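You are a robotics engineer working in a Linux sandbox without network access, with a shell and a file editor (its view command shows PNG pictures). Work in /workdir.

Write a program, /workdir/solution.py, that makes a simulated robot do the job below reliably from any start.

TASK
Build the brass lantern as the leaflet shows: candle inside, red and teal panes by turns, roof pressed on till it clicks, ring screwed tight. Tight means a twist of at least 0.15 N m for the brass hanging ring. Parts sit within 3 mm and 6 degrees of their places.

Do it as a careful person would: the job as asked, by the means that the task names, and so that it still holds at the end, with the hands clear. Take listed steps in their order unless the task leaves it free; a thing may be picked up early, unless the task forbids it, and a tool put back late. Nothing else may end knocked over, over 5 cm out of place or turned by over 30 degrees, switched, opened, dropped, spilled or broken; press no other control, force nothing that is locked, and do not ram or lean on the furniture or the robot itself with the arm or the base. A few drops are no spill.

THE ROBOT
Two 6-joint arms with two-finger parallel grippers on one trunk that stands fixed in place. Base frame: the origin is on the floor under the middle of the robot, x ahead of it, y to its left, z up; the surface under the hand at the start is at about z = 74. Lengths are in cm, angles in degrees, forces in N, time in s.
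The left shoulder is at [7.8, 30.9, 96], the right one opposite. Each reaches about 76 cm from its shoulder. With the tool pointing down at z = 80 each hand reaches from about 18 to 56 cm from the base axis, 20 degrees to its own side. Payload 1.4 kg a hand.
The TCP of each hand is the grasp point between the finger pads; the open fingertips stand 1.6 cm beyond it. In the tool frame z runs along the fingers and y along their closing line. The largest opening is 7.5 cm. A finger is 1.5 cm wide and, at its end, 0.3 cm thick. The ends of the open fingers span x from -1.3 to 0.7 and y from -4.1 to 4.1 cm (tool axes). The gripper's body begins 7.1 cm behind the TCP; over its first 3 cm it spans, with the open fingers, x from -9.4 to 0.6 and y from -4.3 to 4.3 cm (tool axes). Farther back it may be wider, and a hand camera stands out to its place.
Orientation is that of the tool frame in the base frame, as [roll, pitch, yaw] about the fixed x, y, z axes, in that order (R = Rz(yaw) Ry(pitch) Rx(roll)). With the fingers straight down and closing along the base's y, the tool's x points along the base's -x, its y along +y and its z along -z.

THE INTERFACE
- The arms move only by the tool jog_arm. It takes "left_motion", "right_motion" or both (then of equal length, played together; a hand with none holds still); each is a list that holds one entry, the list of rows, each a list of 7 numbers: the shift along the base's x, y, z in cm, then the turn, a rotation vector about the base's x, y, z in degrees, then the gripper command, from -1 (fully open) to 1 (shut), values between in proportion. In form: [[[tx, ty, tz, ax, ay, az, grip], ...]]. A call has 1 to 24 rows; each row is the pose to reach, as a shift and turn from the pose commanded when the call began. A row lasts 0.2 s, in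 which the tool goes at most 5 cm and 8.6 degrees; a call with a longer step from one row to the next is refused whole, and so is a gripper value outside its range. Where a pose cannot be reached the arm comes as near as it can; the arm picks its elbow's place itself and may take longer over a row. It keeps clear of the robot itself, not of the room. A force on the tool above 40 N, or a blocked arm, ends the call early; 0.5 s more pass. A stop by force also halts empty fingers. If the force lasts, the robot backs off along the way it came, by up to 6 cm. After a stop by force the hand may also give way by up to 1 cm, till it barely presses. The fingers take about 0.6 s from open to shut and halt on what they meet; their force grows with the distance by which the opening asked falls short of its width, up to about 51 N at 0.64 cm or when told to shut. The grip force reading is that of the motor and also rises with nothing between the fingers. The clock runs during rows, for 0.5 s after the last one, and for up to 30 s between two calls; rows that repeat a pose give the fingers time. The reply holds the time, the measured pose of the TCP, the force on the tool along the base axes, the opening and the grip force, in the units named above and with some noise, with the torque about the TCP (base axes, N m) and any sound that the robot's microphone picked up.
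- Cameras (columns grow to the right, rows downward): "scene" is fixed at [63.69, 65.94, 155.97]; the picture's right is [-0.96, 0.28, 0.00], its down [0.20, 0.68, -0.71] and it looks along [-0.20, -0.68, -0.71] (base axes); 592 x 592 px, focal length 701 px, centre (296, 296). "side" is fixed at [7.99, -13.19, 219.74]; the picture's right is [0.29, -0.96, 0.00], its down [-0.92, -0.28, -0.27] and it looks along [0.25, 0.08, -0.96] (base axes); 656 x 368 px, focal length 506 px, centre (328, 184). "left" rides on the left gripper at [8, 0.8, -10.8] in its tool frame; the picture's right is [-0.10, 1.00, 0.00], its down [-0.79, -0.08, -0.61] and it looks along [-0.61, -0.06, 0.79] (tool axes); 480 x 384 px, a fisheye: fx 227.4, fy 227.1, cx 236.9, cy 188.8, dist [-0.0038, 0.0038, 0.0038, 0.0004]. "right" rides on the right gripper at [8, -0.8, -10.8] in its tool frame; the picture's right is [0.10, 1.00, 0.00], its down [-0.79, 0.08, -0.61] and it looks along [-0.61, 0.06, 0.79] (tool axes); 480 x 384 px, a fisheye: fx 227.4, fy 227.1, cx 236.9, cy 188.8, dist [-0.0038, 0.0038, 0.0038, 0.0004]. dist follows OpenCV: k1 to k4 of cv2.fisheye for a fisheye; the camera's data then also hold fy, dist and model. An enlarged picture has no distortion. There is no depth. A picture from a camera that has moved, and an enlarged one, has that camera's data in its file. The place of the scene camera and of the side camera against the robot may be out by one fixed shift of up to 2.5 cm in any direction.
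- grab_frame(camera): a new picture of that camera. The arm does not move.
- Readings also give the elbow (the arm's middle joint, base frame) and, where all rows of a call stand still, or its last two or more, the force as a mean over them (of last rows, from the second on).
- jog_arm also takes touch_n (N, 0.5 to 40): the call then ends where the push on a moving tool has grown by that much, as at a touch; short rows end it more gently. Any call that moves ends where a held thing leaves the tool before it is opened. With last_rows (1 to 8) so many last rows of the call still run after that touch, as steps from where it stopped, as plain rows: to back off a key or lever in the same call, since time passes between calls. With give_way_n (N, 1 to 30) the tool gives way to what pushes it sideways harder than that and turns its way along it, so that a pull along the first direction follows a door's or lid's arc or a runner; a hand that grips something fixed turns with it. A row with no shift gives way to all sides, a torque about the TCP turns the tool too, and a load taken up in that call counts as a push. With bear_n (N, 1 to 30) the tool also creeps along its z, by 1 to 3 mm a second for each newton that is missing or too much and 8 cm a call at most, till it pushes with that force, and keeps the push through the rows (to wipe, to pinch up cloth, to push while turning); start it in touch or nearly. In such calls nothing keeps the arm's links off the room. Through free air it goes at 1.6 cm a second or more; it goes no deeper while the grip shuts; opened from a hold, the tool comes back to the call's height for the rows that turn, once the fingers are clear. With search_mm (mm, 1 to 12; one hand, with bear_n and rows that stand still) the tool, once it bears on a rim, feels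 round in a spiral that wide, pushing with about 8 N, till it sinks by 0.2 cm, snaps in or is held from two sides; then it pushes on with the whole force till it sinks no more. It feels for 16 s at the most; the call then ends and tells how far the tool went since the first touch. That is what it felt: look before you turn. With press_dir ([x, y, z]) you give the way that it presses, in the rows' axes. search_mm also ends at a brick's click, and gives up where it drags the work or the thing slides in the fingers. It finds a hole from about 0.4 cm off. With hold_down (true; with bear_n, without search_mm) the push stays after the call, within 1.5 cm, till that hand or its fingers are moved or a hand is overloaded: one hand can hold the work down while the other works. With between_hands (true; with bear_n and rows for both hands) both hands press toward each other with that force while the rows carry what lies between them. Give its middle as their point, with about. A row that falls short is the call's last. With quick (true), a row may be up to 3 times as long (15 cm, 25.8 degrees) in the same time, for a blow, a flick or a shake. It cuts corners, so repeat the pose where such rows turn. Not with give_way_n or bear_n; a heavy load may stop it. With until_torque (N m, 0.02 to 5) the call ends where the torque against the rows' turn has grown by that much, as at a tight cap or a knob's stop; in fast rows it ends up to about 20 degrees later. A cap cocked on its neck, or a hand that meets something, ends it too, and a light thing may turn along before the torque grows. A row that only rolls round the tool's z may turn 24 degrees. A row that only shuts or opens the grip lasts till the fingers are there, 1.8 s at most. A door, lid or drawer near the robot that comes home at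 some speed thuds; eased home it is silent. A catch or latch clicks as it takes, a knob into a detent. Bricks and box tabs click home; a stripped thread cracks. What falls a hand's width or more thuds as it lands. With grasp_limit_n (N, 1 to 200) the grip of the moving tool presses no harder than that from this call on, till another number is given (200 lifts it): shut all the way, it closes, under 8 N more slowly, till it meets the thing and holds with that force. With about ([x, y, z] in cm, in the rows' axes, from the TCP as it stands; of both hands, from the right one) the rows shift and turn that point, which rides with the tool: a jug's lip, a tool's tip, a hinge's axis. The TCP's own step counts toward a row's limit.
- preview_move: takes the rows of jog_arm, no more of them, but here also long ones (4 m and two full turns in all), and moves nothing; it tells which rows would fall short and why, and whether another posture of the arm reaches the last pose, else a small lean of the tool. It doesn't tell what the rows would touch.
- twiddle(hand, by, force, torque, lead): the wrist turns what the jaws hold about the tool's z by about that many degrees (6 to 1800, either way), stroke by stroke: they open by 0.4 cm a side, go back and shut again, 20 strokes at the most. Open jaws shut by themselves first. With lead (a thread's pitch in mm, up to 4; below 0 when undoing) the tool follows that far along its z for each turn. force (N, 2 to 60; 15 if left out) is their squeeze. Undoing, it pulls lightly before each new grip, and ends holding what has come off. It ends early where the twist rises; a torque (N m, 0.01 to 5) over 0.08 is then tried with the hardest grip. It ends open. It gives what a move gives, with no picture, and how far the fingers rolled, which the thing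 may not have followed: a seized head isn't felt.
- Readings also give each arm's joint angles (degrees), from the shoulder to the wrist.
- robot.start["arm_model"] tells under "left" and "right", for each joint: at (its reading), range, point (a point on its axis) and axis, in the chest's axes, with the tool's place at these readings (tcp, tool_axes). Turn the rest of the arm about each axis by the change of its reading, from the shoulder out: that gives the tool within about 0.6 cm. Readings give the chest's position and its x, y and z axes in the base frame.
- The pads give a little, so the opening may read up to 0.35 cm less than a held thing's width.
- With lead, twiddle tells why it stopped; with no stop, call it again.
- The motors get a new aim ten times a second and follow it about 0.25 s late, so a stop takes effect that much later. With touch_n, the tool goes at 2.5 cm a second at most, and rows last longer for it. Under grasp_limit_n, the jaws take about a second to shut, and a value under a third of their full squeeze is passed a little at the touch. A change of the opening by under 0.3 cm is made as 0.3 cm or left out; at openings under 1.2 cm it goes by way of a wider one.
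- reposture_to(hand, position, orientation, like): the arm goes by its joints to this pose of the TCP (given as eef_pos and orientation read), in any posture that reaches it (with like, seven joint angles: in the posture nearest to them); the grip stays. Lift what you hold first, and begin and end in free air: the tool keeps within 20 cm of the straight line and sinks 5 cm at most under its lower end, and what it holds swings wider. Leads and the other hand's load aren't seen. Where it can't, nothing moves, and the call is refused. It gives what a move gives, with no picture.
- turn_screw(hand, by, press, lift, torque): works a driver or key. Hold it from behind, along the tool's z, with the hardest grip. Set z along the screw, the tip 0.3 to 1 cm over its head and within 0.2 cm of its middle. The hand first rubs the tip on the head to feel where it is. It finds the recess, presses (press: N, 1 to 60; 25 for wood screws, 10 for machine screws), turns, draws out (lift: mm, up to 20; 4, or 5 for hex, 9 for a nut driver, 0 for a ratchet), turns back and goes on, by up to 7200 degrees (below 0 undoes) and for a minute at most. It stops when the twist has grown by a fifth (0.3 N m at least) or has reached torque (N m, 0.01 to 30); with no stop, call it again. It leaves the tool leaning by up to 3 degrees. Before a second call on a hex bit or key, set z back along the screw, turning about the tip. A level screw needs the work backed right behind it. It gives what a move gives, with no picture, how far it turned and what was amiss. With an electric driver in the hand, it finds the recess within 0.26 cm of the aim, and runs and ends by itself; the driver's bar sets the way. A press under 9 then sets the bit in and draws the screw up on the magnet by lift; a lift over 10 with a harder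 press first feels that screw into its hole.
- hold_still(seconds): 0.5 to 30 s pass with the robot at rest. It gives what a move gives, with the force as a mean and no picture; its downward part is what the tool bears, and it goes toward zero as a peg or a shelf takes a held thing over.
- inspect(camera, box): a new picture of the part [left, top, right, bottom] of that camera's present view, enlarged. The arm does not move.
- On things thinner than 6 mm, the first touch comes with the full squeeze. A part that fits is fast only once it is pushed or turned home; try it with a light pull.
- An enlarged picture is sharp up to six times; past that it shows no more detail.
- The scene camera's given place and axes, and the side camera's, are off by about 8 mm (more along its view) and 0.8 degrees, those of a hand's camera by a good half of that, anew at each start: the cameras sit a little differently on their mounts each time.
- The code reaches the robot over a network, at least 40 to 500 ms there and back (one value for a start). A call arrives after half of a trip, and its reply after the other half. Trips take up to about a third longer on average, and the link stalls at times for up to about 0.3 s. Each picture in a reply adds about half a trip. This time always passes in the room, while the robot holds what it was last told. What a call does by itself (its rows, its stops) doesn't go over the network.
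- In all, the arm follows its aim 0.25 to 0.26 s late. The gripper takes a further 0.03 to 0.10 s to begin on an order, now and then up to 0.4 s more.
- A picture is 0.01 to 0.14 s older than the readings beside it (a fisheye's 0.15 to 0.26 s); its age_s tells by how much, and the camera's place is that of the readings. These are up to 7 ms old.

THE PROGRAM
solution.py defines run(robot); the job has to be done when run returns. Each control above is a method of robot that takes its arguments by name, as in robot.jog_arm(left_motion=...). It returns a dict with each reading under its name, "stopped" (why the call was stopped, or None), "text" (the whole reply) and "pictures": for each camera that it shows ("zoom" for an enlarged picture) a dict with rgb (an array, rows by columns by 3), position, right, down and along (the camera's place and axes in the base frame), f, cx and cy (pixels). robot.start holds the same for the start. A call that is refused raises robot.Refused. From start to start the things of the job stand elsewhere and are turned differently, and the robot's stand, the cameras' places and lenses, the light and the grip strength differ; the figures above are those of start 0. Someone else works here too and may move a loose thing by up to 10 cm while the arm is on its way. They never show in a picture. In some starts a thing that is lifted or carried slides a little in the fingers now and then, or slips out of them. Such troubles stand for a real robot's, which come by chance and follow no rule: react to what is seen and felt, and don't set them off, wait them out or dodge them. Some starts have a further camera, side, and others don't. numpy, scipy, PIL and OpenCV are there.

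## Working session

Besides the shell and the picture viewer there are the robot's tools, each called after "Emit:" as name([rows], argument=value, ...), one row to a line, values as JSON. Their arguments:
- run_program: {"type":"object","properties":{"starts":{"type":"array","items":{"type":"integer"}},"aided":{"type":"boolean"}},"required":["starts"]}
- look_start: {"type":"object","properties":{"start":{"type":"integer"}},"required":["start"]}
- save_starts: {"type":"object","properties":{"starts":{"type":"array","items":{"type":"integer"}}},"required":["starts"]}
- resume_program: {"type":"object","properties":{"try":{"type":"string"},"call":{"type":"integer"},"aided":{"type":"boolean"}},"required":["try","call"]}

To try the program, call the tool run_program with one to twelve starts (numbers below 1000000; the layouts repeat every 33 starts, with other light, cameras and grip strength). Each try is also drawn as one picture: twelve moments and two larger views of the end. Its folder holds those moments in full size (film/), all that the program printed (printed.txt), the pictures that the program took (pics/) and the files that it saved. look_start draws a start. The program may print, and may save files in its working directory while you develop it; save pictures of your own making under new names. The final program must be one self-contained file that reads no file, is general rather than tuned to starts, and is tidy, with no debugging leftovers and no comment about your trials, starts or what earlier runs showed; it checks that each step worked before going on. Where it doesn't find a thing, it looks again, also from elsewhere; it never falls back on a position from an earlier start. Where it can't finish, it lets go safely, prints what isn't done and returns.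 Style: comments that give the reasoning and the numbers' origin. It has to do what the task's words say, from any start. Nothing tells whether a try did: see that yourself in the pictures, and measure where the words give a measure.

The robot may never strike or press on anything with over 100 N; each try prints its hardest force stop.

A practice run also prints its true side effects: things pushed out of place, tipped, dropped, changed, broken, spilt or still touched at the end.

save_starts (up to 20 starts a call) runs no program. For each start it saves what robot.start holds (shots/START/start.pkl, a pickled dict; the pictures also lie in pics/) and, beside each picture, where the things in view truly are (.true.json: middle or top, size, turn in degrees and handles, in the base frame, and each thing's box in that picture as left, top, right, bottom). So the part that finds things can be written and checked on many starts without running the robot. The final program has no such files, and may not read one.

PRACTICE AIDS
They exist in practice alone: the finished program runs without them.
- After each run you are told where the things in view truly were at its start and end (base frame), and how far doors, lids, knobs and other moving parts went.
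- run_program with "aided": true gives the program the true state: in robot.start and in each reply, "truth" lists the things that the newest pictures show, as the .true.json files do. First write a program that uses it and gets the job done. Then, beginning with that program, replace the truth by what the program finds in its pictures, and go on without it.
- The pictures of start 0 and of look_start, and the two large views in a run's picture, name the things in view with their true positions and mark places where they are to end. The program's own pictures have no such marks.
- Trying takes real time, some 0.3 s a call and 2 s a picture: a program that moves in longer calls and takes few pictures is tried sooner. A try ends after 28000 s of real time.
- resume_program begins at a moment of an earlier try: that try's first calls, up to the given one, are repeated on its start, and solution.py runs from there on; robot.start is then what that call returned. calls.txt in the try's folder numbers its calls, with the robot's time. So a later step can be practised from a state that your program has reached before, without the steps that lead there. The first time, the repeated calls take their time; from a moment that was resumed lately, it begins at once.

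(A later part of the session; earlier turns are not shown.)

Emit:
run_program(starts=[12,1,13,0], aided=true)

```text
start 12: the program ran to its end; ended at 583 s after 428 calls; force stops 0; side effects: none; picture: runs/014_start12/film.png
truly, at the start (base frame, cm): brass lantern frame middle [47.3, -4.3, 79.6], turned -112.0 degrees; short battery candle middle [34.6, -21.6, 78.3], turned 123.0 degrees; red glass pane middle [32.0, 31.7, 79.4], turned -91.0 degrees; teal glass pane middle [42.0, 31.4, 79.4], turned -91.0 degrees; red glass pane middle [31.8, 23.7, 79.4], turned -91.0 degrees; teal glass pane middle [41.8, 23.4, 79.4], turned -91.0 degrees; red glass pane middle [31.6, 15.7, 79.4], turned -91.0 degrees; teal glass pane middle [41.6, 15.4, 79.4], turned -91.0 degrees; red glass bead middle [31.9, -30.8, 75.2], turned -142.0 degrees; brass lantern roof middle [52.0, -26.4, 79.3], turned 15.0 degrees; brass hanging ring middle [28.3, -37.8, 76.6], turned -97.0 degrees; pane rack middle [36.8, 23.5, 75.1], turned -91.0 degrees; fox lid middle [28.0, 82.0, 75.8], turned -84.0 degrees; green china spoon middle [48.9, 78.2, 80.3], turned -90.0 degrees; bunny lid middle [39.0, 82.0, 76.2], turned -102.0 degrees; lantern leaflet middle [71.1, 6.0, 87.3], turned -91.0 degrees
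truly, at the end (base frame, cm): brass lantern frame middle [37.4, -1.8, 79.6], turned -134.0 degrees; short battery candle middle [37.5, -1.7, 80.1], turned 124.0 degrees; red glass pane middle [41.5, -5.9, 80.4], turned -134.0 degrees; teal glass pane middle [43.0, -0.3, 80.4], turned -74.0 degrees; red glass pane middle [31.8, -3.4, 80.4], turned -74.0 degrees; teal glass pane middle [35.9, -7.4, 80.4], turned 165.0 degrees; red glass pane middle [38.9, 3.8, 80.4], turned 165.0 degrees; teal glass pane middle [33.3, 2.2, 80.4], turned -134.0 degrees; red glass bead middle [37.5, -1.9, 93.3], turned -127.0 degrees; brass lantern roof middle [37.4, -1.8, 89.9], turned 46.0 degrees; brass hanging ring middle [37.4, -1.8, 97.2], turned -143.0 degrees; pane rack middle [36.7, 23.5, 75.1], turned -91.0 degrees; lantern leaflet middle [71.1, 6.0, 87.3], turned -91.0 degrees
the ring isn't on the lantern
, in straddle
    raise Trouble("the %s isn't on the lantern" % name)
<run_path>.Trouble: the ring isn't on the lantern

start 1: the program ran to its end; ended at 497 s after 373 calls; force stops 0; side effects: none; picture: runs/014_start1/film.png
truly, at the start (base frame, cm): brass lantern frame middle [57.8, 2.2, 79.6], turned 155.0 degrees; short battery candle middle [32.0, -11.8, 78.3], turned 126.0 degrees; red glass pane middle [41.8, 43.2, 79.4], turned -121.0 degrees; teal glass pane middle [50.4, 38.0, 79.4], turned -121.0 degrees; red glass pane middle [37.7, 36.3, 79.4], turned -121.0 degrees; teal glass pane middle [46.3, 31.2, 79.4], turned -121.0 degrees; red glass pane middle [33.6, 29.5, 79.4], turned -121.0 degrees; teal glass pane middle [42.2, 24.3, 79.4], turned -121.0 degrees; red glass bead middle [42.9, -23.4, 75.2], turned 32.0 degrees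; brass lantern roof middle [61.5, -21.4, 79.3], turned -180.0 degrees; brass hanging ring middle [32.2, -28.2, 76.6], turned -166.0 degrees; pane rack middle [42.0, 33.7, 75.1], turned -121.0 degrees
truly, at the end (base frame, cm): brass lantern frame middle [45.6, -0.9, 79.6], turned 172.0 degrees; short battery candle middle [45.6, -0.9, 80.1], turned 117.0 degrees; red glass pane middle [50.1, -4.5, 80.4], turned -128.0 degrees; teal glass pane middle [51.0, 1.2, 80.4], turned -68.0 degrees; red glass pane middle [40.2, -3.0, 80.4], turned -68.0 degrees; teal glass pane middle [44.7, -6.6, 80.4], turned 172.0 degrees; red glass pane middle [46.4, 4.9, 80.4], turned 172.0 degrees; teal glass pane middle [41.1, 2.7, 80.4], turned -128.0 degrees; red glass bead middle [45.5, -0.9, 93.3], turned 71.0 degrees; brass lantern roof middle [45.6, -0.9, 89.9], turned -128.0 degrees; brass hanging ring middle [32.2, -28.2, 76.6], turned -166.0 degrees; pane rack middle [42.0, 33.8, 75.1], turned -121.0 degrees
the ring isn't where it was
the ring isn't where it was
the ring isn't where it was
the ring isn't where it was
ne 1269, in fetch
    raise Trouble("the %s isn't where it was" % name)
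<run_path>.Trouble: the ring isn't where it was

start 13: the program ran to its end; ended at 598 s after 476 calls; force stops 0; side effects: none; picture: runs/014_start13/film.png
truly, at the start (base frame, cm): brass lantern frame middle [49.3, 8.7, 79.6], turned -165.0 degrees; short battery candle middle [37.3, -9.0, 78.3], turned 131.0 degrees; red glass pane middle [30.2, 41.5, 79.4], turned -89.0 degrees; teal glass pane middle [40.2, 41.6, 79.4], turned -89.0 degrees; red glass pane middle [30.3, 33.5, 79.4], turned -89.0 degrees; teal glass pane middle [40.3, 33.6, 79.4], turned -89.0 degrees; red glass pane middle [30.4, 25.5, 79.4], turned -89.0 degrees; teal glass pane middle [40.4, 25.6, 79.4], turned -89.0 degrees; red glass bead middle [31.3, -20.3, 75.2], turned 47.0 degrees; brass lantern roof middle [49.2, -18.7, 79.3], turned 88.0 degrees; brass hanging ring middle [34.6, -27.4, 76.6], turned 34.0 degrees; pane rack middle [35.3, 33.5, 75.1], turned -89.0 degrees
truly, at the end (base frame, cm): brass lantern frame middle [35.9, 9.5, 79.6], turned 175.0 degrees; red glass pane middle [40.6, 6.2, 80.4], turned -124.0 degrees; teal glass pane middle [41.1, 12.0, 80.4], turned -65.0 degrees; red glass pane middle [30.6, 7.1, 80.4], turned -65.0 degrees; teal glass pane middle [35.4, 3.8, 80.4], turned 175.0 degrees; red glass pane middle [36.3, 15.3, 80.4], turned 176.0 degrees; teal glass pane middle [31.2, 12.9, 80.4], turned -125.0 degrees; red glass bead middle [35.9, 9.5, 93.3], turned 95.0 degrees; brass lantern roof middle [35.9, 9.5, 89.9], turned 115.0 degrees; brass hanging ring middle [35.9, 9.5, 97.4], turned -108.0 degrees; pane rack middle [35.3, 33.5, 75.1], turned -89.0 degrees
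the right arm has no clear way
the bead isn't where it was
the right arm has no clear way
n travel
    raise Trouble("the %s arm has no clear way" % arm.hand)
<run_path>.Trouble: the right arm has no clear way

start 0: the program ran to its end; ended at 657 s after 505 calls; force stops 0; side effects: none; picture: runs/014_start0/film.png
truly, at the start (base frame, cm): brass lantern frame middle [63.0, -15.7, 79.6], turned 83.0 degrees; short battery candle middle [36.1, -29.3, 78.3], turned -64.0 degrees; red glass pane middle [50.0, 25.4, 79.4], turned -112.0 degrees; teal glass pane middle [59.3, 21.7, 79.4], turned -112.0 degrees; red glass pane middle [47.1, 18.0, 79.4], turned -112.0 degrees; teal glass pane middle [56.4, 14.3, 79.4], turned -112.0 degrees; red glass pane middle [44.1, 10.5, 79.4], turned -112.0 degrees; teal glass pane middle [53.4, 6.8, 79.4], turned -112.0 degrees; red glass bead middle [33.9, -15.2, 75.2], turned 62.0 degrees; brass lantern roof middle [57.3, -41.8, 79.3], turned -31.0 degrees; brass hanging ring middle [41.8, -42.5, 76.6], turned 103.0 degrees; fox lid middle [38.0, 77.0, 75.8], turned -84.0 degrees; pane rack middle [51.7, 16.1, 75.1], turned -112.0 degrees
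truly, at the end (base frame, cm): brass lantern frame middle [41.6, -8.0, 79.6], turned 162.0 degrees; short battery candle middle [41.6, -7.9, 80.1], turned 10.0 degrees; red glass pane middle [47.3, -6.8, 80.4], turned -79.0 degrees; teal glass pane middle [43.4, -2.5, 80.4], turned 162.0 degrees; red glass pane middle [39.8, -13.6, 80.4], turned -18.0 degrees; teal glass pane middle [45.5, -12.4, 80.4], turned -139.0 degrees; red glass pane middle [37.8, -3.7, 80.4], turned -139.0 degrees; teal glass pane middle [36.0, -9.2, 80.4], turned -79.0 degrees; red glass bead middle [41.6, -8.0, 93.3], turned 46.0 degrees; brass lantern roof middle [41.6, -8.0, 89.9], turned 42.0 degrees; brass hanging ring middle [41.8, -42.5, 76.6], turned 103.0 degrees; pane rack middle [51.7, 16.1, 75.1], turned -111.0 degrees
the roof isn't where it was
the ring isn't where it was
the ring isn't where it was
the ring isn't where it was
ne 1269, in fetch
    raise Trouble("the %s isn't where it was" % name)
<run_path>.Trouble: the ring isn't where it was
```

```bash
cd /workdir && ls && wc -l src/* dev/* && ls runs | tail -20 && cat mk.sh rs.sh ed.py
```

```text
__pycache__
dev
ed.py
mk.sh
mont.py
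pics
rs.sh
runs
shots
solution.py
src
start0
   143 src/1_geometry.py
   123 src/2_shapes.py
   272 src/3_vision.py
   107 src/4_world.py
   179 src/5_arm.py
   247 src/6_bench.py
   170 src/7_plan.py
   331 src/8_job.py
    88 dev/debug.py
    29 dev/e1.py
    26 dev/e2.py
    26 dev/e3.py
    32 dev/e4.py
    15 dev/e5.py
    27 dev/e6.py
    37 dev/e7.py
    42 dev/ex.py
    48 dev/kin.py
   962 dev/lib.py
    38 dev/shapes0.py
    40 dev/tools.py
   204 dev/vis.py
  3186 total
005_start9
006_start10
007_start1
007_start18
008_start1
008_start12
008_start8
009_start2
010_start2
010_start8
010_start9
011_start8
011_start9
012_start8
012_start9
013_start9
014_start0
014_start1
014_start12
014_start13
#!/bin/bash
# mk.sh [extra files] : development build
cd /workdir; cat src/[1-9]*.py "$@" dev/debug.py > solution.py; python3 -m py_compile solution.py
#!/bin/bash
# rs.sh TRY CALL script.py : build that resumes from a snapshot (script defines run using restore(robot,BLOB))
cd /workdir; python3 -c "
import base64,zlib;print('BLOB=%r'%base64.b64encode(zlib.compress(open('runs/$1/snap/$2.pkl','rb').read())))" > /tmp/blob.py; ./mk.sh /tmp/blob.py $3
def sub(f,*pairs):
    import glob
    p,=glob.glob('/workdir/src/%s*.py'%f) if isinstance(f,int) else [f]; s=open(p).read()
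    for a,b in zip(pairs[::2],pairs[1::2]):
        assert s.count(a)==1,(s.count(a),a)
        s=s.replace(a,b)
    open(p,'w').write(s)
```

```bash
cd /workdir && cat src/8_job.py
```

```text
# ---------------------------------------------------------------------------------------------------- assembly

TIGHT = 0.25  # N m beyond what a loose ring reads: the 0.15 asked, and a margin for the reading's error


class Job(Planner):
    """Fetches the parts and puts them in."""

    def post(self, arm, step):
        """Posts the free hand beside the frame, out of the other's way, to watch the part go in."""
        target = apply(self.place("frame"), [0, 0, step.seat[2, 3] + step.depth])
        T = self.vantage(arm, target, 39, 48 * SIDE[arm.hand], 45)
        if T is not None and norm(T[:3, 3] - arm.tool()[:3, 3]) > 3:
            self.travel(arm, T)

    def fetch(self, step):
        name, how = step.name, HOLD[step.name]
        arm, P, G = self.choose_grip(step)
        dbg('grip', arm.hand, 180 - lean_of(G), wrap(yaw_of(P) - arm.heading_to(P)))
        if arm.hand == step.hand:
            self.post(self.other(arm), step)
        else:
            self.park(self.other(arm), -50)
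        arm.open_to(how.opening)
        self.travel(arm, up(how.approach) @ P @ G)
        P = self.spot(arm.hand, name, P, [0.8, 0.8, 0.2, 0.6, 0.6, 4], 1.5)
        if P is None:
            raise Trouble("the %s isn't where it was" % name)
        arm.descend(P @ G, 0.15)
        arm.shut(how.force)
        dbg('shut', arm.opening, offset(P @ G, arm.tool()))
        if not arm.holds(how.widths):
            raise Trouble("the %s wasn't gripped" % name)
        arm.load = SimpleNamespace(name=name, T=inv(arm.tool()) @ P)
        if "pane" in name:
            self.contents["rack"].pop(0)
        else:
            del self.survey.current[name]
        arm.glide(up(4) @ arm.tool(), 0.6)
        self.check_load(arm)
        return arm

    def check_load(self, arm):
        """Measures how the load now sits in the fingers: it may have slid."""
        load = arm.load
        P = self.spot(arm.hand, load.name, arm.tool() @ load.T, [0.5, 0.5, 0.5, 5, 5, 5], 1.5)
        if P is None or not arm.holds(HOLD[load.name].widths):
            raise Trouble("the %s has slipped" % load.name)
        load.T = inv(arm.tool()) @ P

    def gauge(self, arm):
        """Where the frame is for this arm, from both hands' pictures of it together with the load."""
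        self.check_load(arm)
        F, held = self.place("frame"), arm.tool() @ arm.load.T
        guess = inv(F) @ held
        points = apply(held, SHAPES[arm.load.name].corners())
        info, pull, found = np.diag(1 / np.square([0.3, 0.3, 0.3, 0.5, 0.5, 0.5])), np.zeros(6), False
        for camera in SIDE:
            view = self.zoom(camera, np.r_[points, points - [0, 0, 5]], 2.0)
            part = view and self.locate(view, arm.load.name, held, [0.3, 0.3, 0.3, 0.6, 0.6, 0.6], 1.0)
            frame = part and self.locate(view, "frame", F, [0.4, 0.4, 0.2, 0.3, 0.3, 2], 1.0)
            if frame:
                seen = inv(frame.T) @ part.T
                weight = inv(inv(part.info) + carried(seen) @ inv(frame.info) @ carried(seen).T + SCATTER / 4)
                dbg('  gauge', camera, offset(guess, seen), np.sqrt(np.diag(inv(weight)))[:3])
                info, pull, found = info + weight, pull + weight @ offset(guess, seen), True
        if not found:
            raise Trouble("the frame isn't where it was")
        return held @ inv(nudge(guess, np.linalg.solve(info, pull)))

    def hover(self, arm, step, P, tip=(0, 0, 0)):
        """Brings the load to P in the frame, its point tip to a millimetre. Gives the frame's pose for this arm."""
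        self.travel(arm, self.place("frame") @ up(1.3) @ P @ inv(arm.load.T))
        self.post(self.other(arm), step)
        F = self.gauge(arm)
        T = F @ P @ inv(arm.load.T)
        if self.hands_apart(arm, [T, up(-step.depth) @ T]) < 3:
            self.park(self.other(arm))
        arm.glide(T, 0.5)
        arm.settle(T, 0.1, apply(arm.load.T, tip), 6)
        dbg(' hover', offset(F @ P, arm.tool() @ arm.load.T), 'room', arm.room(T), 'lag', arm.lag())
        return F

    def lower(self, arm, seat, height, speed, slack):
        """Lowers the load to height over its seat. It is caught on something if it stays more than slack above."""
        arm.glide(up(height) @ seat @ inv(arm.load.T), speed)
        for _ in range(2):  # the joints' friction alone can hold it up by half a centimetre
            left = offset(seat, arm.tool() @ arm.load.T)[2] - height
            dbg(' lower', height, offset(seat, arm.tool() @ arm.load.T), arm.force)
            if left < slack:
                return
            arm.follow([up(-0.5) @ arm.tool()] * 2, arm.lag())
        raise Trouble("the %s caught on its way in" % arm.load.name)

    def put_candle(self, arm, step, seat):
        seat = self.hover(arm, step, up(step.depth + 0.5) @ seat) @ seat
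        self.lower(arm, seat, 1.6, 0.7, 1.0)
        arm.settle(up(1.5) @ seat @ inv(arm.load.T), 0.12, arm.load.T[:3, 3])
        self.lower(arm, seat, -0.2, 0.3, 0.6)  # the cup's rim would stop it 0.9 cm up
        arm.let_go(0.8)

    def put_pane(self, arm, step, seat):
        """Its width has under a millimetre of play, so one corner goes in first and feels for the groove's floor."""
        def cornerwise(side, roll, aside, sunk):
            corner = pose([0, side * PANE_WIDTH / 2, 0])
            return seat @ pose([0, side * aside, step.depth - sunk]) @ corner @ pose(R=rot([-side * roll, 0, 0])) @ inv(corner)

        side = max((-1, 1), key=lambda s: arm.room(self.place("frame") @ cornerwise(s, 14, 0, -1.8) @ inv(arm.load.T)))
        F = self.hover(arm, step, cornerwise(side, 14, -0.25, -0.4), [0, side * PANE_WIDTH / 2, 0])
        G = inv(arm.load.T)
        self.lower(arm, F @ cornerwise(side, 14, -0.25, 0.75), 0, 0.3, 0.4)
        arm.follow([F @ cornerwise(side, *stage) @ G for stage in (
            (14, 0, 0.75), (14, 0.2, 0.75), (11, 0.25, 0.8), (8, 0.3, 0.85), (5, 0.3, 0.95), (2, 0.25, 1.1), (0, 0.1, 1.4))], arm.lag())
        self.lower(arm, F @ seat, step.depth - 2, 0.3, 0.9)
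        # The fingers stop just over the posts, and the grooves guide the pane the rest of the way.
        overlap = PANE_HEIGHT - apply(G, fingers_shape(arm.opening).corners())[:, 2].min()
        self.lower(arm, F @ seat, overlap + 0.45, 0.6, 1.0)
        arm.let_go(1.0)

    def put_roof(self, arm, step, seat):
        seat = self.hover(arm, step, up(step.depth + 0.4) @ seat) @ seat
        self.lower(arm, seat, -0.2, 0.3, 0.65)
        rest = offset(self.gauge(arm) @ step.seat, arm.tool() @ arm.load.T)
        dbg(' rest', rest[:3], lean_of(arm.tool() @ arm.load.T))
        if rest[2] > 0.45 or lean_of(arm.tool() @ arm.load.T) > 2.5:  # it rests on its catches 0.15 cm up
            raise Trouble("the roof sits on a post")
        arm.let_go(2.0)

    def put_bead(self, arm, step, seat):
        seat = self.hover(arm, step, up(step.depth + 0.35) @ seat) @ seat
        self.lower(arm, seat, step.depth - 1.2, 0.25, 0.7)
        self.lower(arm, seat, 0.3, 0.3, 0.7)
        arm.let_go(1.5)

    def put_ring(self, arm, step, seat):
        """It sinks 0.35 cm over the stud before the thread begins; a first short turn makes that take."""
        seat = self.hover(arm, step, up(step.depth + 0.35) @ seat @ spin(20)) @ seat
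        self.lower(arm, seat @ spin(20), -0.2, 0.2, 0.8)
        rest = offset(self.gauge(arm) @ step.seat, arm.tool() @ arm.load.T)
        dbg(' rest', rest[:3], lean_of(arm.tool() @ arm.load.T))
        if rest[2] > 0.58 or norm(rest[:2]) > 0.2:
            raise Trouble("the ring missed the stud")
        arm.twist(arm.tool() @ arm.load.T, -45, 2)
        self.ring = arm.tool() @ arm.load.T
        arm.let_go(5.5 - arm.opening)

    def press_roof(self):
        """Grips the neck anew, with the tool as upright as will reach, and presses harder until the roof snaps in."""
        options = [(tilt + 12 * (arm.hand == "left"), arm, P, grip("roof", tilt))
                   for arm in self.arms.values() for tilt in range(10, 46, 3)
                   for P in facing(arm, self.place("frame") @ up(ROOF_SEAT + 0.1), 60)
                   if arm.room(P @ grip("roof", tilt)) > 1.5 and arm.room(up(2) @ P @ grip("roof", tilt)) > 0.4]
        if not options:
            raise Trouble("the roof can't be pressed on where the frame stands")
        _, arm, P, G = min(options, key=lambda option: option[0])
        dbg('press', arm.hand, 180 - lean_of(G))
        self.straddle(arm, "roof", P, G)
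        arm.shut(200)
        if not arm.holds(HOLD["roof"].widths):
            raise Trouble("the roof's neck wasn't gripped")
        T, arm.heard = arm.tool(), ""
        for force in (12, 20, 24, 28, 32, 36):  # push fits need up to 24 N, and the joints' friction takes some
            arm.glide(T, lead=arm.yields([0, 0, -force]), rows=4)
            dbg(' press', force, offset(T, arm.tool()), arm.force)
            if "snap" in arm.heard or "click" in arm.heard:
                arm.glide(T, lead=0.0, rows=4)
                return arm.let_go(2.5)
        raise Trouble("the roof didn't click")

    def straddle(self, arm, name, P, G):
        """Brings the open fingers round a part on the lantern's axis, for grip G. Gives its pose as seen there."""
        T, here = P @ G, arm.tool()
        if norm(here[:3, 3] - T[:3, 3]) > 2:
            self.withdraw(self.other(arm))
            self.post(self.other(arm), self.todo[0])
            arm.open_to(5.5)
            # Upright, the tool can't rise far enough to come down over the top.
            above = [up(HOLD[name].approach) @ P @ grip(name, tilt) for tilt in range(30, 70, 5)]
            here = next((A for A in above if arm.room(A) > 0.8), above[-1])
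            self.travel(arm, here)
            self.confirm_place("frame", self.other(arm))
            here = up(-HOLD[name].approach) @ here
            arm.descend(here, 0.5)
        arm.glide(T, 1.8, 0.0)
        seen = self.spot(arm.hand, name, P @ (self.ring_turn(P) if name == "ring" else np.eye(4)), [0.4, 0.4, 0.3, 0.5, 0.5, 2], 1.0)
        if seen is None:
            raise Trouble("the %s isn't on the lantern" % name)
        P = pose(seen[:3, 3], P[:3, :3])
        arm.settle(P @ G, 0.17)
        return P

    def ring_turn(self, P):
        return spin(yaw_of(self.ring) - yaw_of(P))

    def choose_stroke(self, flat_only):
        """The arm, grip and angle for the longest clockwise turn of the ring; the hand that is there goes first."""
        options = []
        for arm, quarter, tilt in itertools.product(self.arms.values(), range(0, 4, 1 + flat_only), range(35, 66, 5)):
            P, G = pose(self.ring[:3, 3]) @ spin(yaw_of(self.ring) + 90 * quarter), grip("ring", tilt)
            angles = list(itertools.takewhile(lambda a: arm.room(P @ spin(-a) @ G) > 1.5, range(0, 91, 10)))
            if angles and angles[-1] >= 20:
                away = norm(arm.tool()[:3, 3] - (P @ G)[:3, 3]) > 2
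                aslant = abs(wrap(yaw_of(P) - angles[-1] / 2 - arm.heading_to(P)))
                options.append((30 * away + tilt + aslant / 2 - angles[-1], arm, P, G, angles[-1]))
        if not options:
            raise Trouble("the ring can't be turned where the lantern stands")
        return min(options, key=lambda option: option[0])[1:]

    def screw_ring(self):
        """Turns the ring home in quarter turns, gripping its loop flat and edgewise by turns.

        The edgewise grip slips before the ring is tight, so where it meets resistance only flat grips follow.
        """
        loose, flat_only = [], 0  # the torques read on the loose ring; how many more strokes have to be flat
        for _ in range(40):
            arm, P, G, angle = self.choose_stroke(flat_only > 0)
            turn = self.ring_turn(P)
            P = self.straddle(arm, "ring", P, G)
            arm.shut(40)
            flat, held = arm.opening < 1.0, inv(arm.tool()) @ P @ turn
            # A stroke ends at most 45 degrees past the arm's own heading, so that the next is centred on it.
            angle = angle if flat_only else min(angle, max(20, wrap(yaw_of(P) - arm.heading_to(P)) + 45))
            try:
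                arm.twist(P, -angle, 1.5, until_torque=0.12)
                loose.append(arm.torque[2])
                flat_only, stopped = max(0, flat_only - 1), False
            except Stopped:
                flat_only, stopped = 2, True
            dbg('stroke', arm.hand, 180 - lean_of(G), wrap(yaw_of(P) - arm.heading_to(P)), angle, arm.opening, arm.torque, arm.force, offset(P @ turn, arm.tool() @ held))
            tight = stopped and flat and self.tighten(arm, held, max(0.03, np.median(loose or [0.1])))
            self.ring = arm.tool() @ held
            arm.let_go(5.5 - arm.opening)
            if stopped:
                self.sight_ring(self.other(arm))
            if tight:
                return
        raise Trouble("the ring doesn't get tight")

    def tighten(self, arm, held, friction):
        """Turns on in small steps until the twist reads tight; a growing push keeps the lantern from turning along."""
        P, G = arm.tool() @ held, inv(held)
        for k in range(1, 11):
            arm.glide(P @ spin(-1.5 * k) @ G, lead=arm.yields([0, 0, -min(k, 8)]), rows=3)
            dbg(' tighten', k, arm.torque, arm.force, arm.opening, offset(P, arm.tool() @ held), friction)
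            if arm.torque[2] - friction > TIGHT:
                return True
        return False

    def sight_ring(self, arm):
        """Finds how the ring is turned on the stud, and how high it sits."""
        for camera in (arm.hand, self.other(arm).hand, "scene"):
            if self.sight(camera, "frame", self.place("frame")):
                P = self.place("frame") @ up(RING_SEAT + 0.1)
                ring = self.spot(camera, "ring", P, [0.3, 0.3, 0.3, 0.5, 0.5, 10], 1.0, range(0, 180, 15))
                if ring is not None:
                    self.ring = ring
                    self.contents["frame"][-1] = ("ring", up(RING_SEAT) @ spin(offset(P, ring)[5]))
                    dbg('ring', offset(P, ring), yaw_of(ring))
                    return
        raise Trouble("the ring isn't on the stud")

    def withdraw(self, arm):
        """Straight up until hand and load are clear of everything, or as far as the arm reaches."""
        here = arm.tool()
        rises = list(itertools.takewhile(lambda z: z == 0 or arm.room(up(z) @ here) > 0.2, np.arange(0, 14.0)))
        rise = next((z for z in rises if self.clearance(arm, [up(z) @ here], alone=True) > 1.5), rises[-1])
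        if rise:
            arm.glide(up(rise) @ here, 0.7)

    def assemble(self, step):
        arm = next((arm for arm in self.arms.values() if arm.load), None)
        if arm is None:
            if len(self.todo) > 2:
                self.arrange()
            arm = self.fetch(step)
        F, G = self.place("frame"), inv(arm.load.T)
        seat = max(facing(arm, F @ step.seat, step.period, 2), key=lambda P: min(2.5, arm.room(up(step.depth + 2) @ P @ G)))
        getattr(self, "put_" + step.name.split()[-1])(arm, step, inv(F) @ seat)
        self.contents["frame"].append((step.name, step.seat))
        if step.name == "roof":
            self.press_roof()
        if step.name == "ring":
            self.screw_ring()
        for a in self.arms.values():
            self.withdraw(a)
        self.confirm_place("frame", self.other(arm))
        for camera in (self.other(arm).hand, arm.hand, "scene"):
            P = self.spot(camera, step.name, self.place("frame") @ self.contents["frame"][-1][1], [0.2, 0.2, 0.3, 0.5, 0.5, 0.5], 1.0)
            if P is not None:
                break
        else:
            dbg('UNCONFIRMED')

    def recover(self):
        for arm in self.arms.values():
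            if arm.load and not arm.holds(HOLD[arm.load.name].widths):
                dbg('DROPPED', arm.load.name, arm.tool()[:3, 3])
                self.park(arm)
                [self.wide(c) for c in self.pictures]
                raise KeyError
            if not arm.load and arm.grip > 0.9:
                arm.let_go(1.5)
            self.withdraw(arm)
        for arm in self.arms.values():
            self.park(arm)
        for name in list(self.survey.current):
            if not any(self.sight(camera, name, self.place(name)) for camera in self.pictures):
                self.find(name)

    def build(self):
        self.take_stock()
        troubles = 0
        while self.todo:
            dbg('=====', self.todo[0].name)
            try:
                self.assemble(self.todo[0])
                self.todo.pop(0)
            except Trouble as trouble:
                dbg('TROUBLE', trouble)
                print(trouble)
                troubles += 1
                if troubles > 3 or len(self.contents["frame"]) + len(self.todo) > 10:
                    raise
                self.recover()
        for arm in self.arms.values():
            self.park(arm)
        print("done")


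def run(robot):
    Job(robot).build()
```

```bash
cd /workdir && cat src/7_plan.py
```

```text
# ---------------------------------------------------------------------------------------------------- planning

def hold(height, pad, period, tilts, opening, widths, force, approach):
    """How a part is held.

    The point of its axis at height goes to pad (x and z in the tool's frame), and the same grip fits every period
    degrees round it. Tool tilts are listed best first: more tilt reaches farther, but lowers the hand's camera.
    The hand comes down from approach above with the given opening, and squeezes with force (N).
    """
    return SimpleNamespace(**locals())


PANE_HOLD = hold(7.7, (0.1, 1.2), 180, (35, 30, 40, 25, 20, 45, 15, 10, 5, 0), 7.0, [PANE_WIDTH], 30, 4)
HOLD = {"candle": hold(5.4, (-0.1, 0.7), 15, (20, 25, 15, 30, 10, 35, 0, 40), 7.0, [4.4], 35, 6),
        "red pane": PANE_HOLD, "teal pane": PANE_HOLD,
        "roof": hold(7.0, (-0.2, 0.4), 60, (25, 30, 20, 35, 40, 10, 45, 50, 55, 60, 0), 6.0, [2.6], 50, 6.5),
        "bead": hold(1.2, (0.0, 0.75), 15, (30, 35, 25, 40, 45, 20, 15, 5), 6.0, [3.35], 30, 4),
        "ring": hold(3.2, (-0.35, 0.25), 90, (35, 40, 30, 45, 25, 50, 15, 5), 6.0, [0.7, 3.7], 35, 5)}
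ROOF_SEAT = 10.57  # height of the roof's rim in the frame once it has clicked
BEAD_SEAT = ROOF_SEAT + NECK_TOP
RING_SEAT = BEAD_SEAT + BEAD_HEIGHT


def grip(name, tilt):
    """The tool's pose in the part's frame."""
    how = HOLD[name]
    return tool_at([0, 0, how.height], 0, tilt) @ pose([-how.pad[0], 0, -how.pad[1]])


def leaflet():
    """The steps: part, seat in the frame, height at which it enters, turns that fit the seat, and usual hand."""
    steps = [("candle", spin(30) @ up(FLOOR), POST_TOP, 60, "right")]  # at these turns the fingers pass the posts
    steps += [("teal pane" if k % 2 else "red pane", spin(30 + 60 * k) @ pose([PANE_RADIUS, 0, FLOOR]), POST_TOP, 180, "left")
              for k in (0, 2, 4, 1, 3, 5)]
    steps += [("roof", up(ROOF_SEAT), POST_TOP, 60, "right"),
              ("bead", up(BEAD_SEAT), ROOF_SEAT + STUD_TOP, 15, "right"),
              ("ring", up(RING_SEAT), ROOF_SEAT + STUD_TOP, 15, "right")]
    return [SimpleNamespace(name=name, seat=seat, depth=mouth - seat[2, 3], period=period, hand=hand)
            for name, seat, mouth, period, hand in steps]


def facing(arm, P, period, count=1):
    """The count turns of P, by multiples of period, whose x points most nearly away from the arm's shoulder."""
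    away = arm.heading_to(P) - yaw_of(P)
    return [P @ spin(a) for a in sorted(range(0, 360, period), key=lambda a: abs(wrap(a - away)))[:count]]


class Planner(Bench):
    """Chooses grips, and keeps the frame where the arms can work on it."""

    def __init__(self, robot):
        super().__init__(robot)
        self.todo = leaflet()

    def source(self, step):
        """Where the step's part waits. Panes leave the rack in the order of their steps."""
        if "pane" not in step.name:
            return self.place(step.name)
        waiting = [id(s) for s in self.todo if "pane" in s.name]
        return self.place("rack") @ self.contents["rack"][waiting.index(id(step)) - len(waiting)][1]

    def pick_options(self, arm, step):
        """For each tilt at which the arm can take the part: the cost, and the part's pose turned to suit the grip."""
        how, options = HOLD[step.name], {}
        for P, tilt in itertools.product(facing(arm, self.source(step), how.period, 11), how.tilts):
            T = P @ grip(step.name, tilt)
            room = arm.room(T, up(how.approach) @ T)
            if room > 0.3:
                gap = self.grip_clearance(T, how.opening, "rack" if "pane" in step.name else step.name)
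                cost = abs(wrap(yaw_of(P) - arm.heading_to(P))) / 40 + 4 * max(0, 1.5 - room) + 4 * max(0, 1.5 - gap)
                if gap > 0 and cost < options.get(tilt, [np.inf])[0]:
                    options[tilt] = (cost, P)
        return options

    def seat_room(self, arm, step, F, tilt):
        """The arm's room over the seat with the frame at F; the ring must also be turned there."""
        G = grip(step.name, tilt)
        turns = (-35, 35) if step.name == "ring" else (0,)
        return max(arm.room(*[P @ up(z) @ spin(a) @ G for a in turns for z in (0, step.depth + 2)])
                   for P in facing(arm, F @ step.seat, step.period))

    def choose_grip(self, step):
        """The arm, the part's pose and the tool's pose in it that reach both part and seat most comfortably."""
        options = []
        for arm in self.arms.values():
            for tilt, (cost, P) in self.pick_options(arm, step).items():
                room = self.seat_room(arm, step, self.place("frame"), tilt)
                cost += 0.4 * HOLD[step.name].tilts.index(tilt) + 5 * (arm.hand != step.hand) + 4 * max(0, 2.5 - room)
                if room > 0.2:
                    options.append((cost, arm, P, grip(step.name, tilt)))
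        if not options:
            raise Trouble("neither arm can carry the %s to its place" % step.name)
        return min(options, key=lambda option: option[0])[1:]

    def free_spots(self):
        """Places on the table to which the frame can slide in a straight line."""
        here, things = self.place("frame")[:2, 3], self.obstacles(without=["frame"])[1:]

        def gaps(xy):
            return norm(things[:, :2] - np.linspace(here, xy, 20)[:, None], axis=2).min(0) - things[:, 2] - 8.3

        spots = lattice(np.arange(34, 58, 1.5), np.arange(-15, 16, 1.5), [1])
        spots = spots[(spots @ self.table.T).max(1) < -2.5, :2]
        return [here] + [xy for xy in spots if (gaps(xy) > np.minimum(3.0, gaps(here) - 0.1)).all()]

    def arrange(self):
        """If the next step is out of reach, or on an empty frame any step, moves the frame to the best free spot."""
        # Per step: each arm that can take the part, with the largest tilt that it can do so at.
        carriers = [[(arm, min(max(tilts), 45 if "pane" in step.name or step.name == "ring" else 35))
                     for arm in self.arms.values() for tilts in [self.pick_options(arm, step)] if tilts]
                    for step in self.todo]

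        def shortfalls(F, spare_tilt):
            return np.array([min([max(0, 2 - self.seat_room(arm, step, F, tilt - spare_tilt)) + 0.4 * (arm.hand != step.hand)
                                  for arm, tilt in able] or [0]) for step, able in zip(self.todo, carriers)])

        def cost(T):
            weights = 1 + 6 * 0.5 ** np.arange(len(self.todo))  # later steps can have the frame moved again
            return weights @ shortfalls(T, 5) + 0.05 * norm(offset(F, T)[:3]) + 0.005 * abs(offset(F, T)[5])

        empty = not self.contents["frame"]
        for _ in range(4):
            F = self.place("frame")
            now = shortfalls(F, 0)[:None if empty else 1]
            dbg('short', now)
            if now.max() < 0.5:
                return
            # The left arm, which brings the panes, does best with a slot square to it.
            goal = min((standing(*xy, yaw_of(F) + wrap(bearing(xy - shoulder("left")[:2]) + 30 - yaw_of(F), 60) + a)
                        for xy in self.free_spots() for a in ((0, 60) if empty else (0, 60, -60))), key=cost)
            dbg('goal', goal[:2, 3], yaw_of(goal), shortfalls(goal, 5))
            if (now < shortfalls(goal, 0)[:len(now)] + 0.4).all():
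                return
            if empty:  # its six sides are alike, so they are just numbered anew
                F = F @ spin(offset(F, goal)[5] - wrap(offset(F, goal)[5], 60))
                self.survey.put("frame", F)
            if not empty or shortfalls(F, 0).max() >= 0.5:
                self.slide_frame(goal)

    def slide_frame(self, goal):
        """Takes the frame by a post and slides it over the table, as far toward goal as one grip allows."""
        F, options = self.place("frame"), []
        for arm, post, side, tilt, share in itertools.product(self.arms.values(), range(0, 360, 60), (-90, 90),
                                                              (25, 35, 45, 55, 65), (1, 0.7, 0.4)):
            G = spin(post) @ tool_at([6.5, 0, POST_TOP - 1.1], side, tilt) @ pose([0.1, 0, -0.7])
            end = nudge(F, offset(F, goal) * share)
            room = arm.room(up(4) @ F @ G, F @ G, end @ G, up(4) @ end @ G)
            if room > 0.8 and min(self.grip_clearance(T @ G, 4, "frame") for T in (F, end)) > 1.5:
                options.append((tilt / 20 - min(room, 2.5) - 10 * share, arm, G, end))
        if not options:
            raise Trouble("the frame is out of reach")
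        _, arm, G, end = min(options, key=lambda option: option[0])
        self.park(self.other(arm))
        arm.open_to(4)
        self.travel(arm, up(4) @ F @ G)
        self.confirm_place("frame", arm)
        arm.descend(self.place("frame") @ G, 0.2)
        arm.shut(45)
        dbg('post', arm.hand, arm.opening, end[:2, 3], yaw_of(end))
        if not 1.1 < arm.opening < 2.0:  # a post is 1.6 cm thick
            raise Trouble("the frame's post wasn't gripped")
        arm.glide(end @ G, 0.6)
        arm.settle(end @ G, 0.25, tries=2)
        self.survey.put("frame", arm.tool() @ inv(G))
        arm.let_go(2.5)
        arm.glide(up(4) @ arm.tool())
        self.visit(arm, "frame")
        self.park(arm)
```

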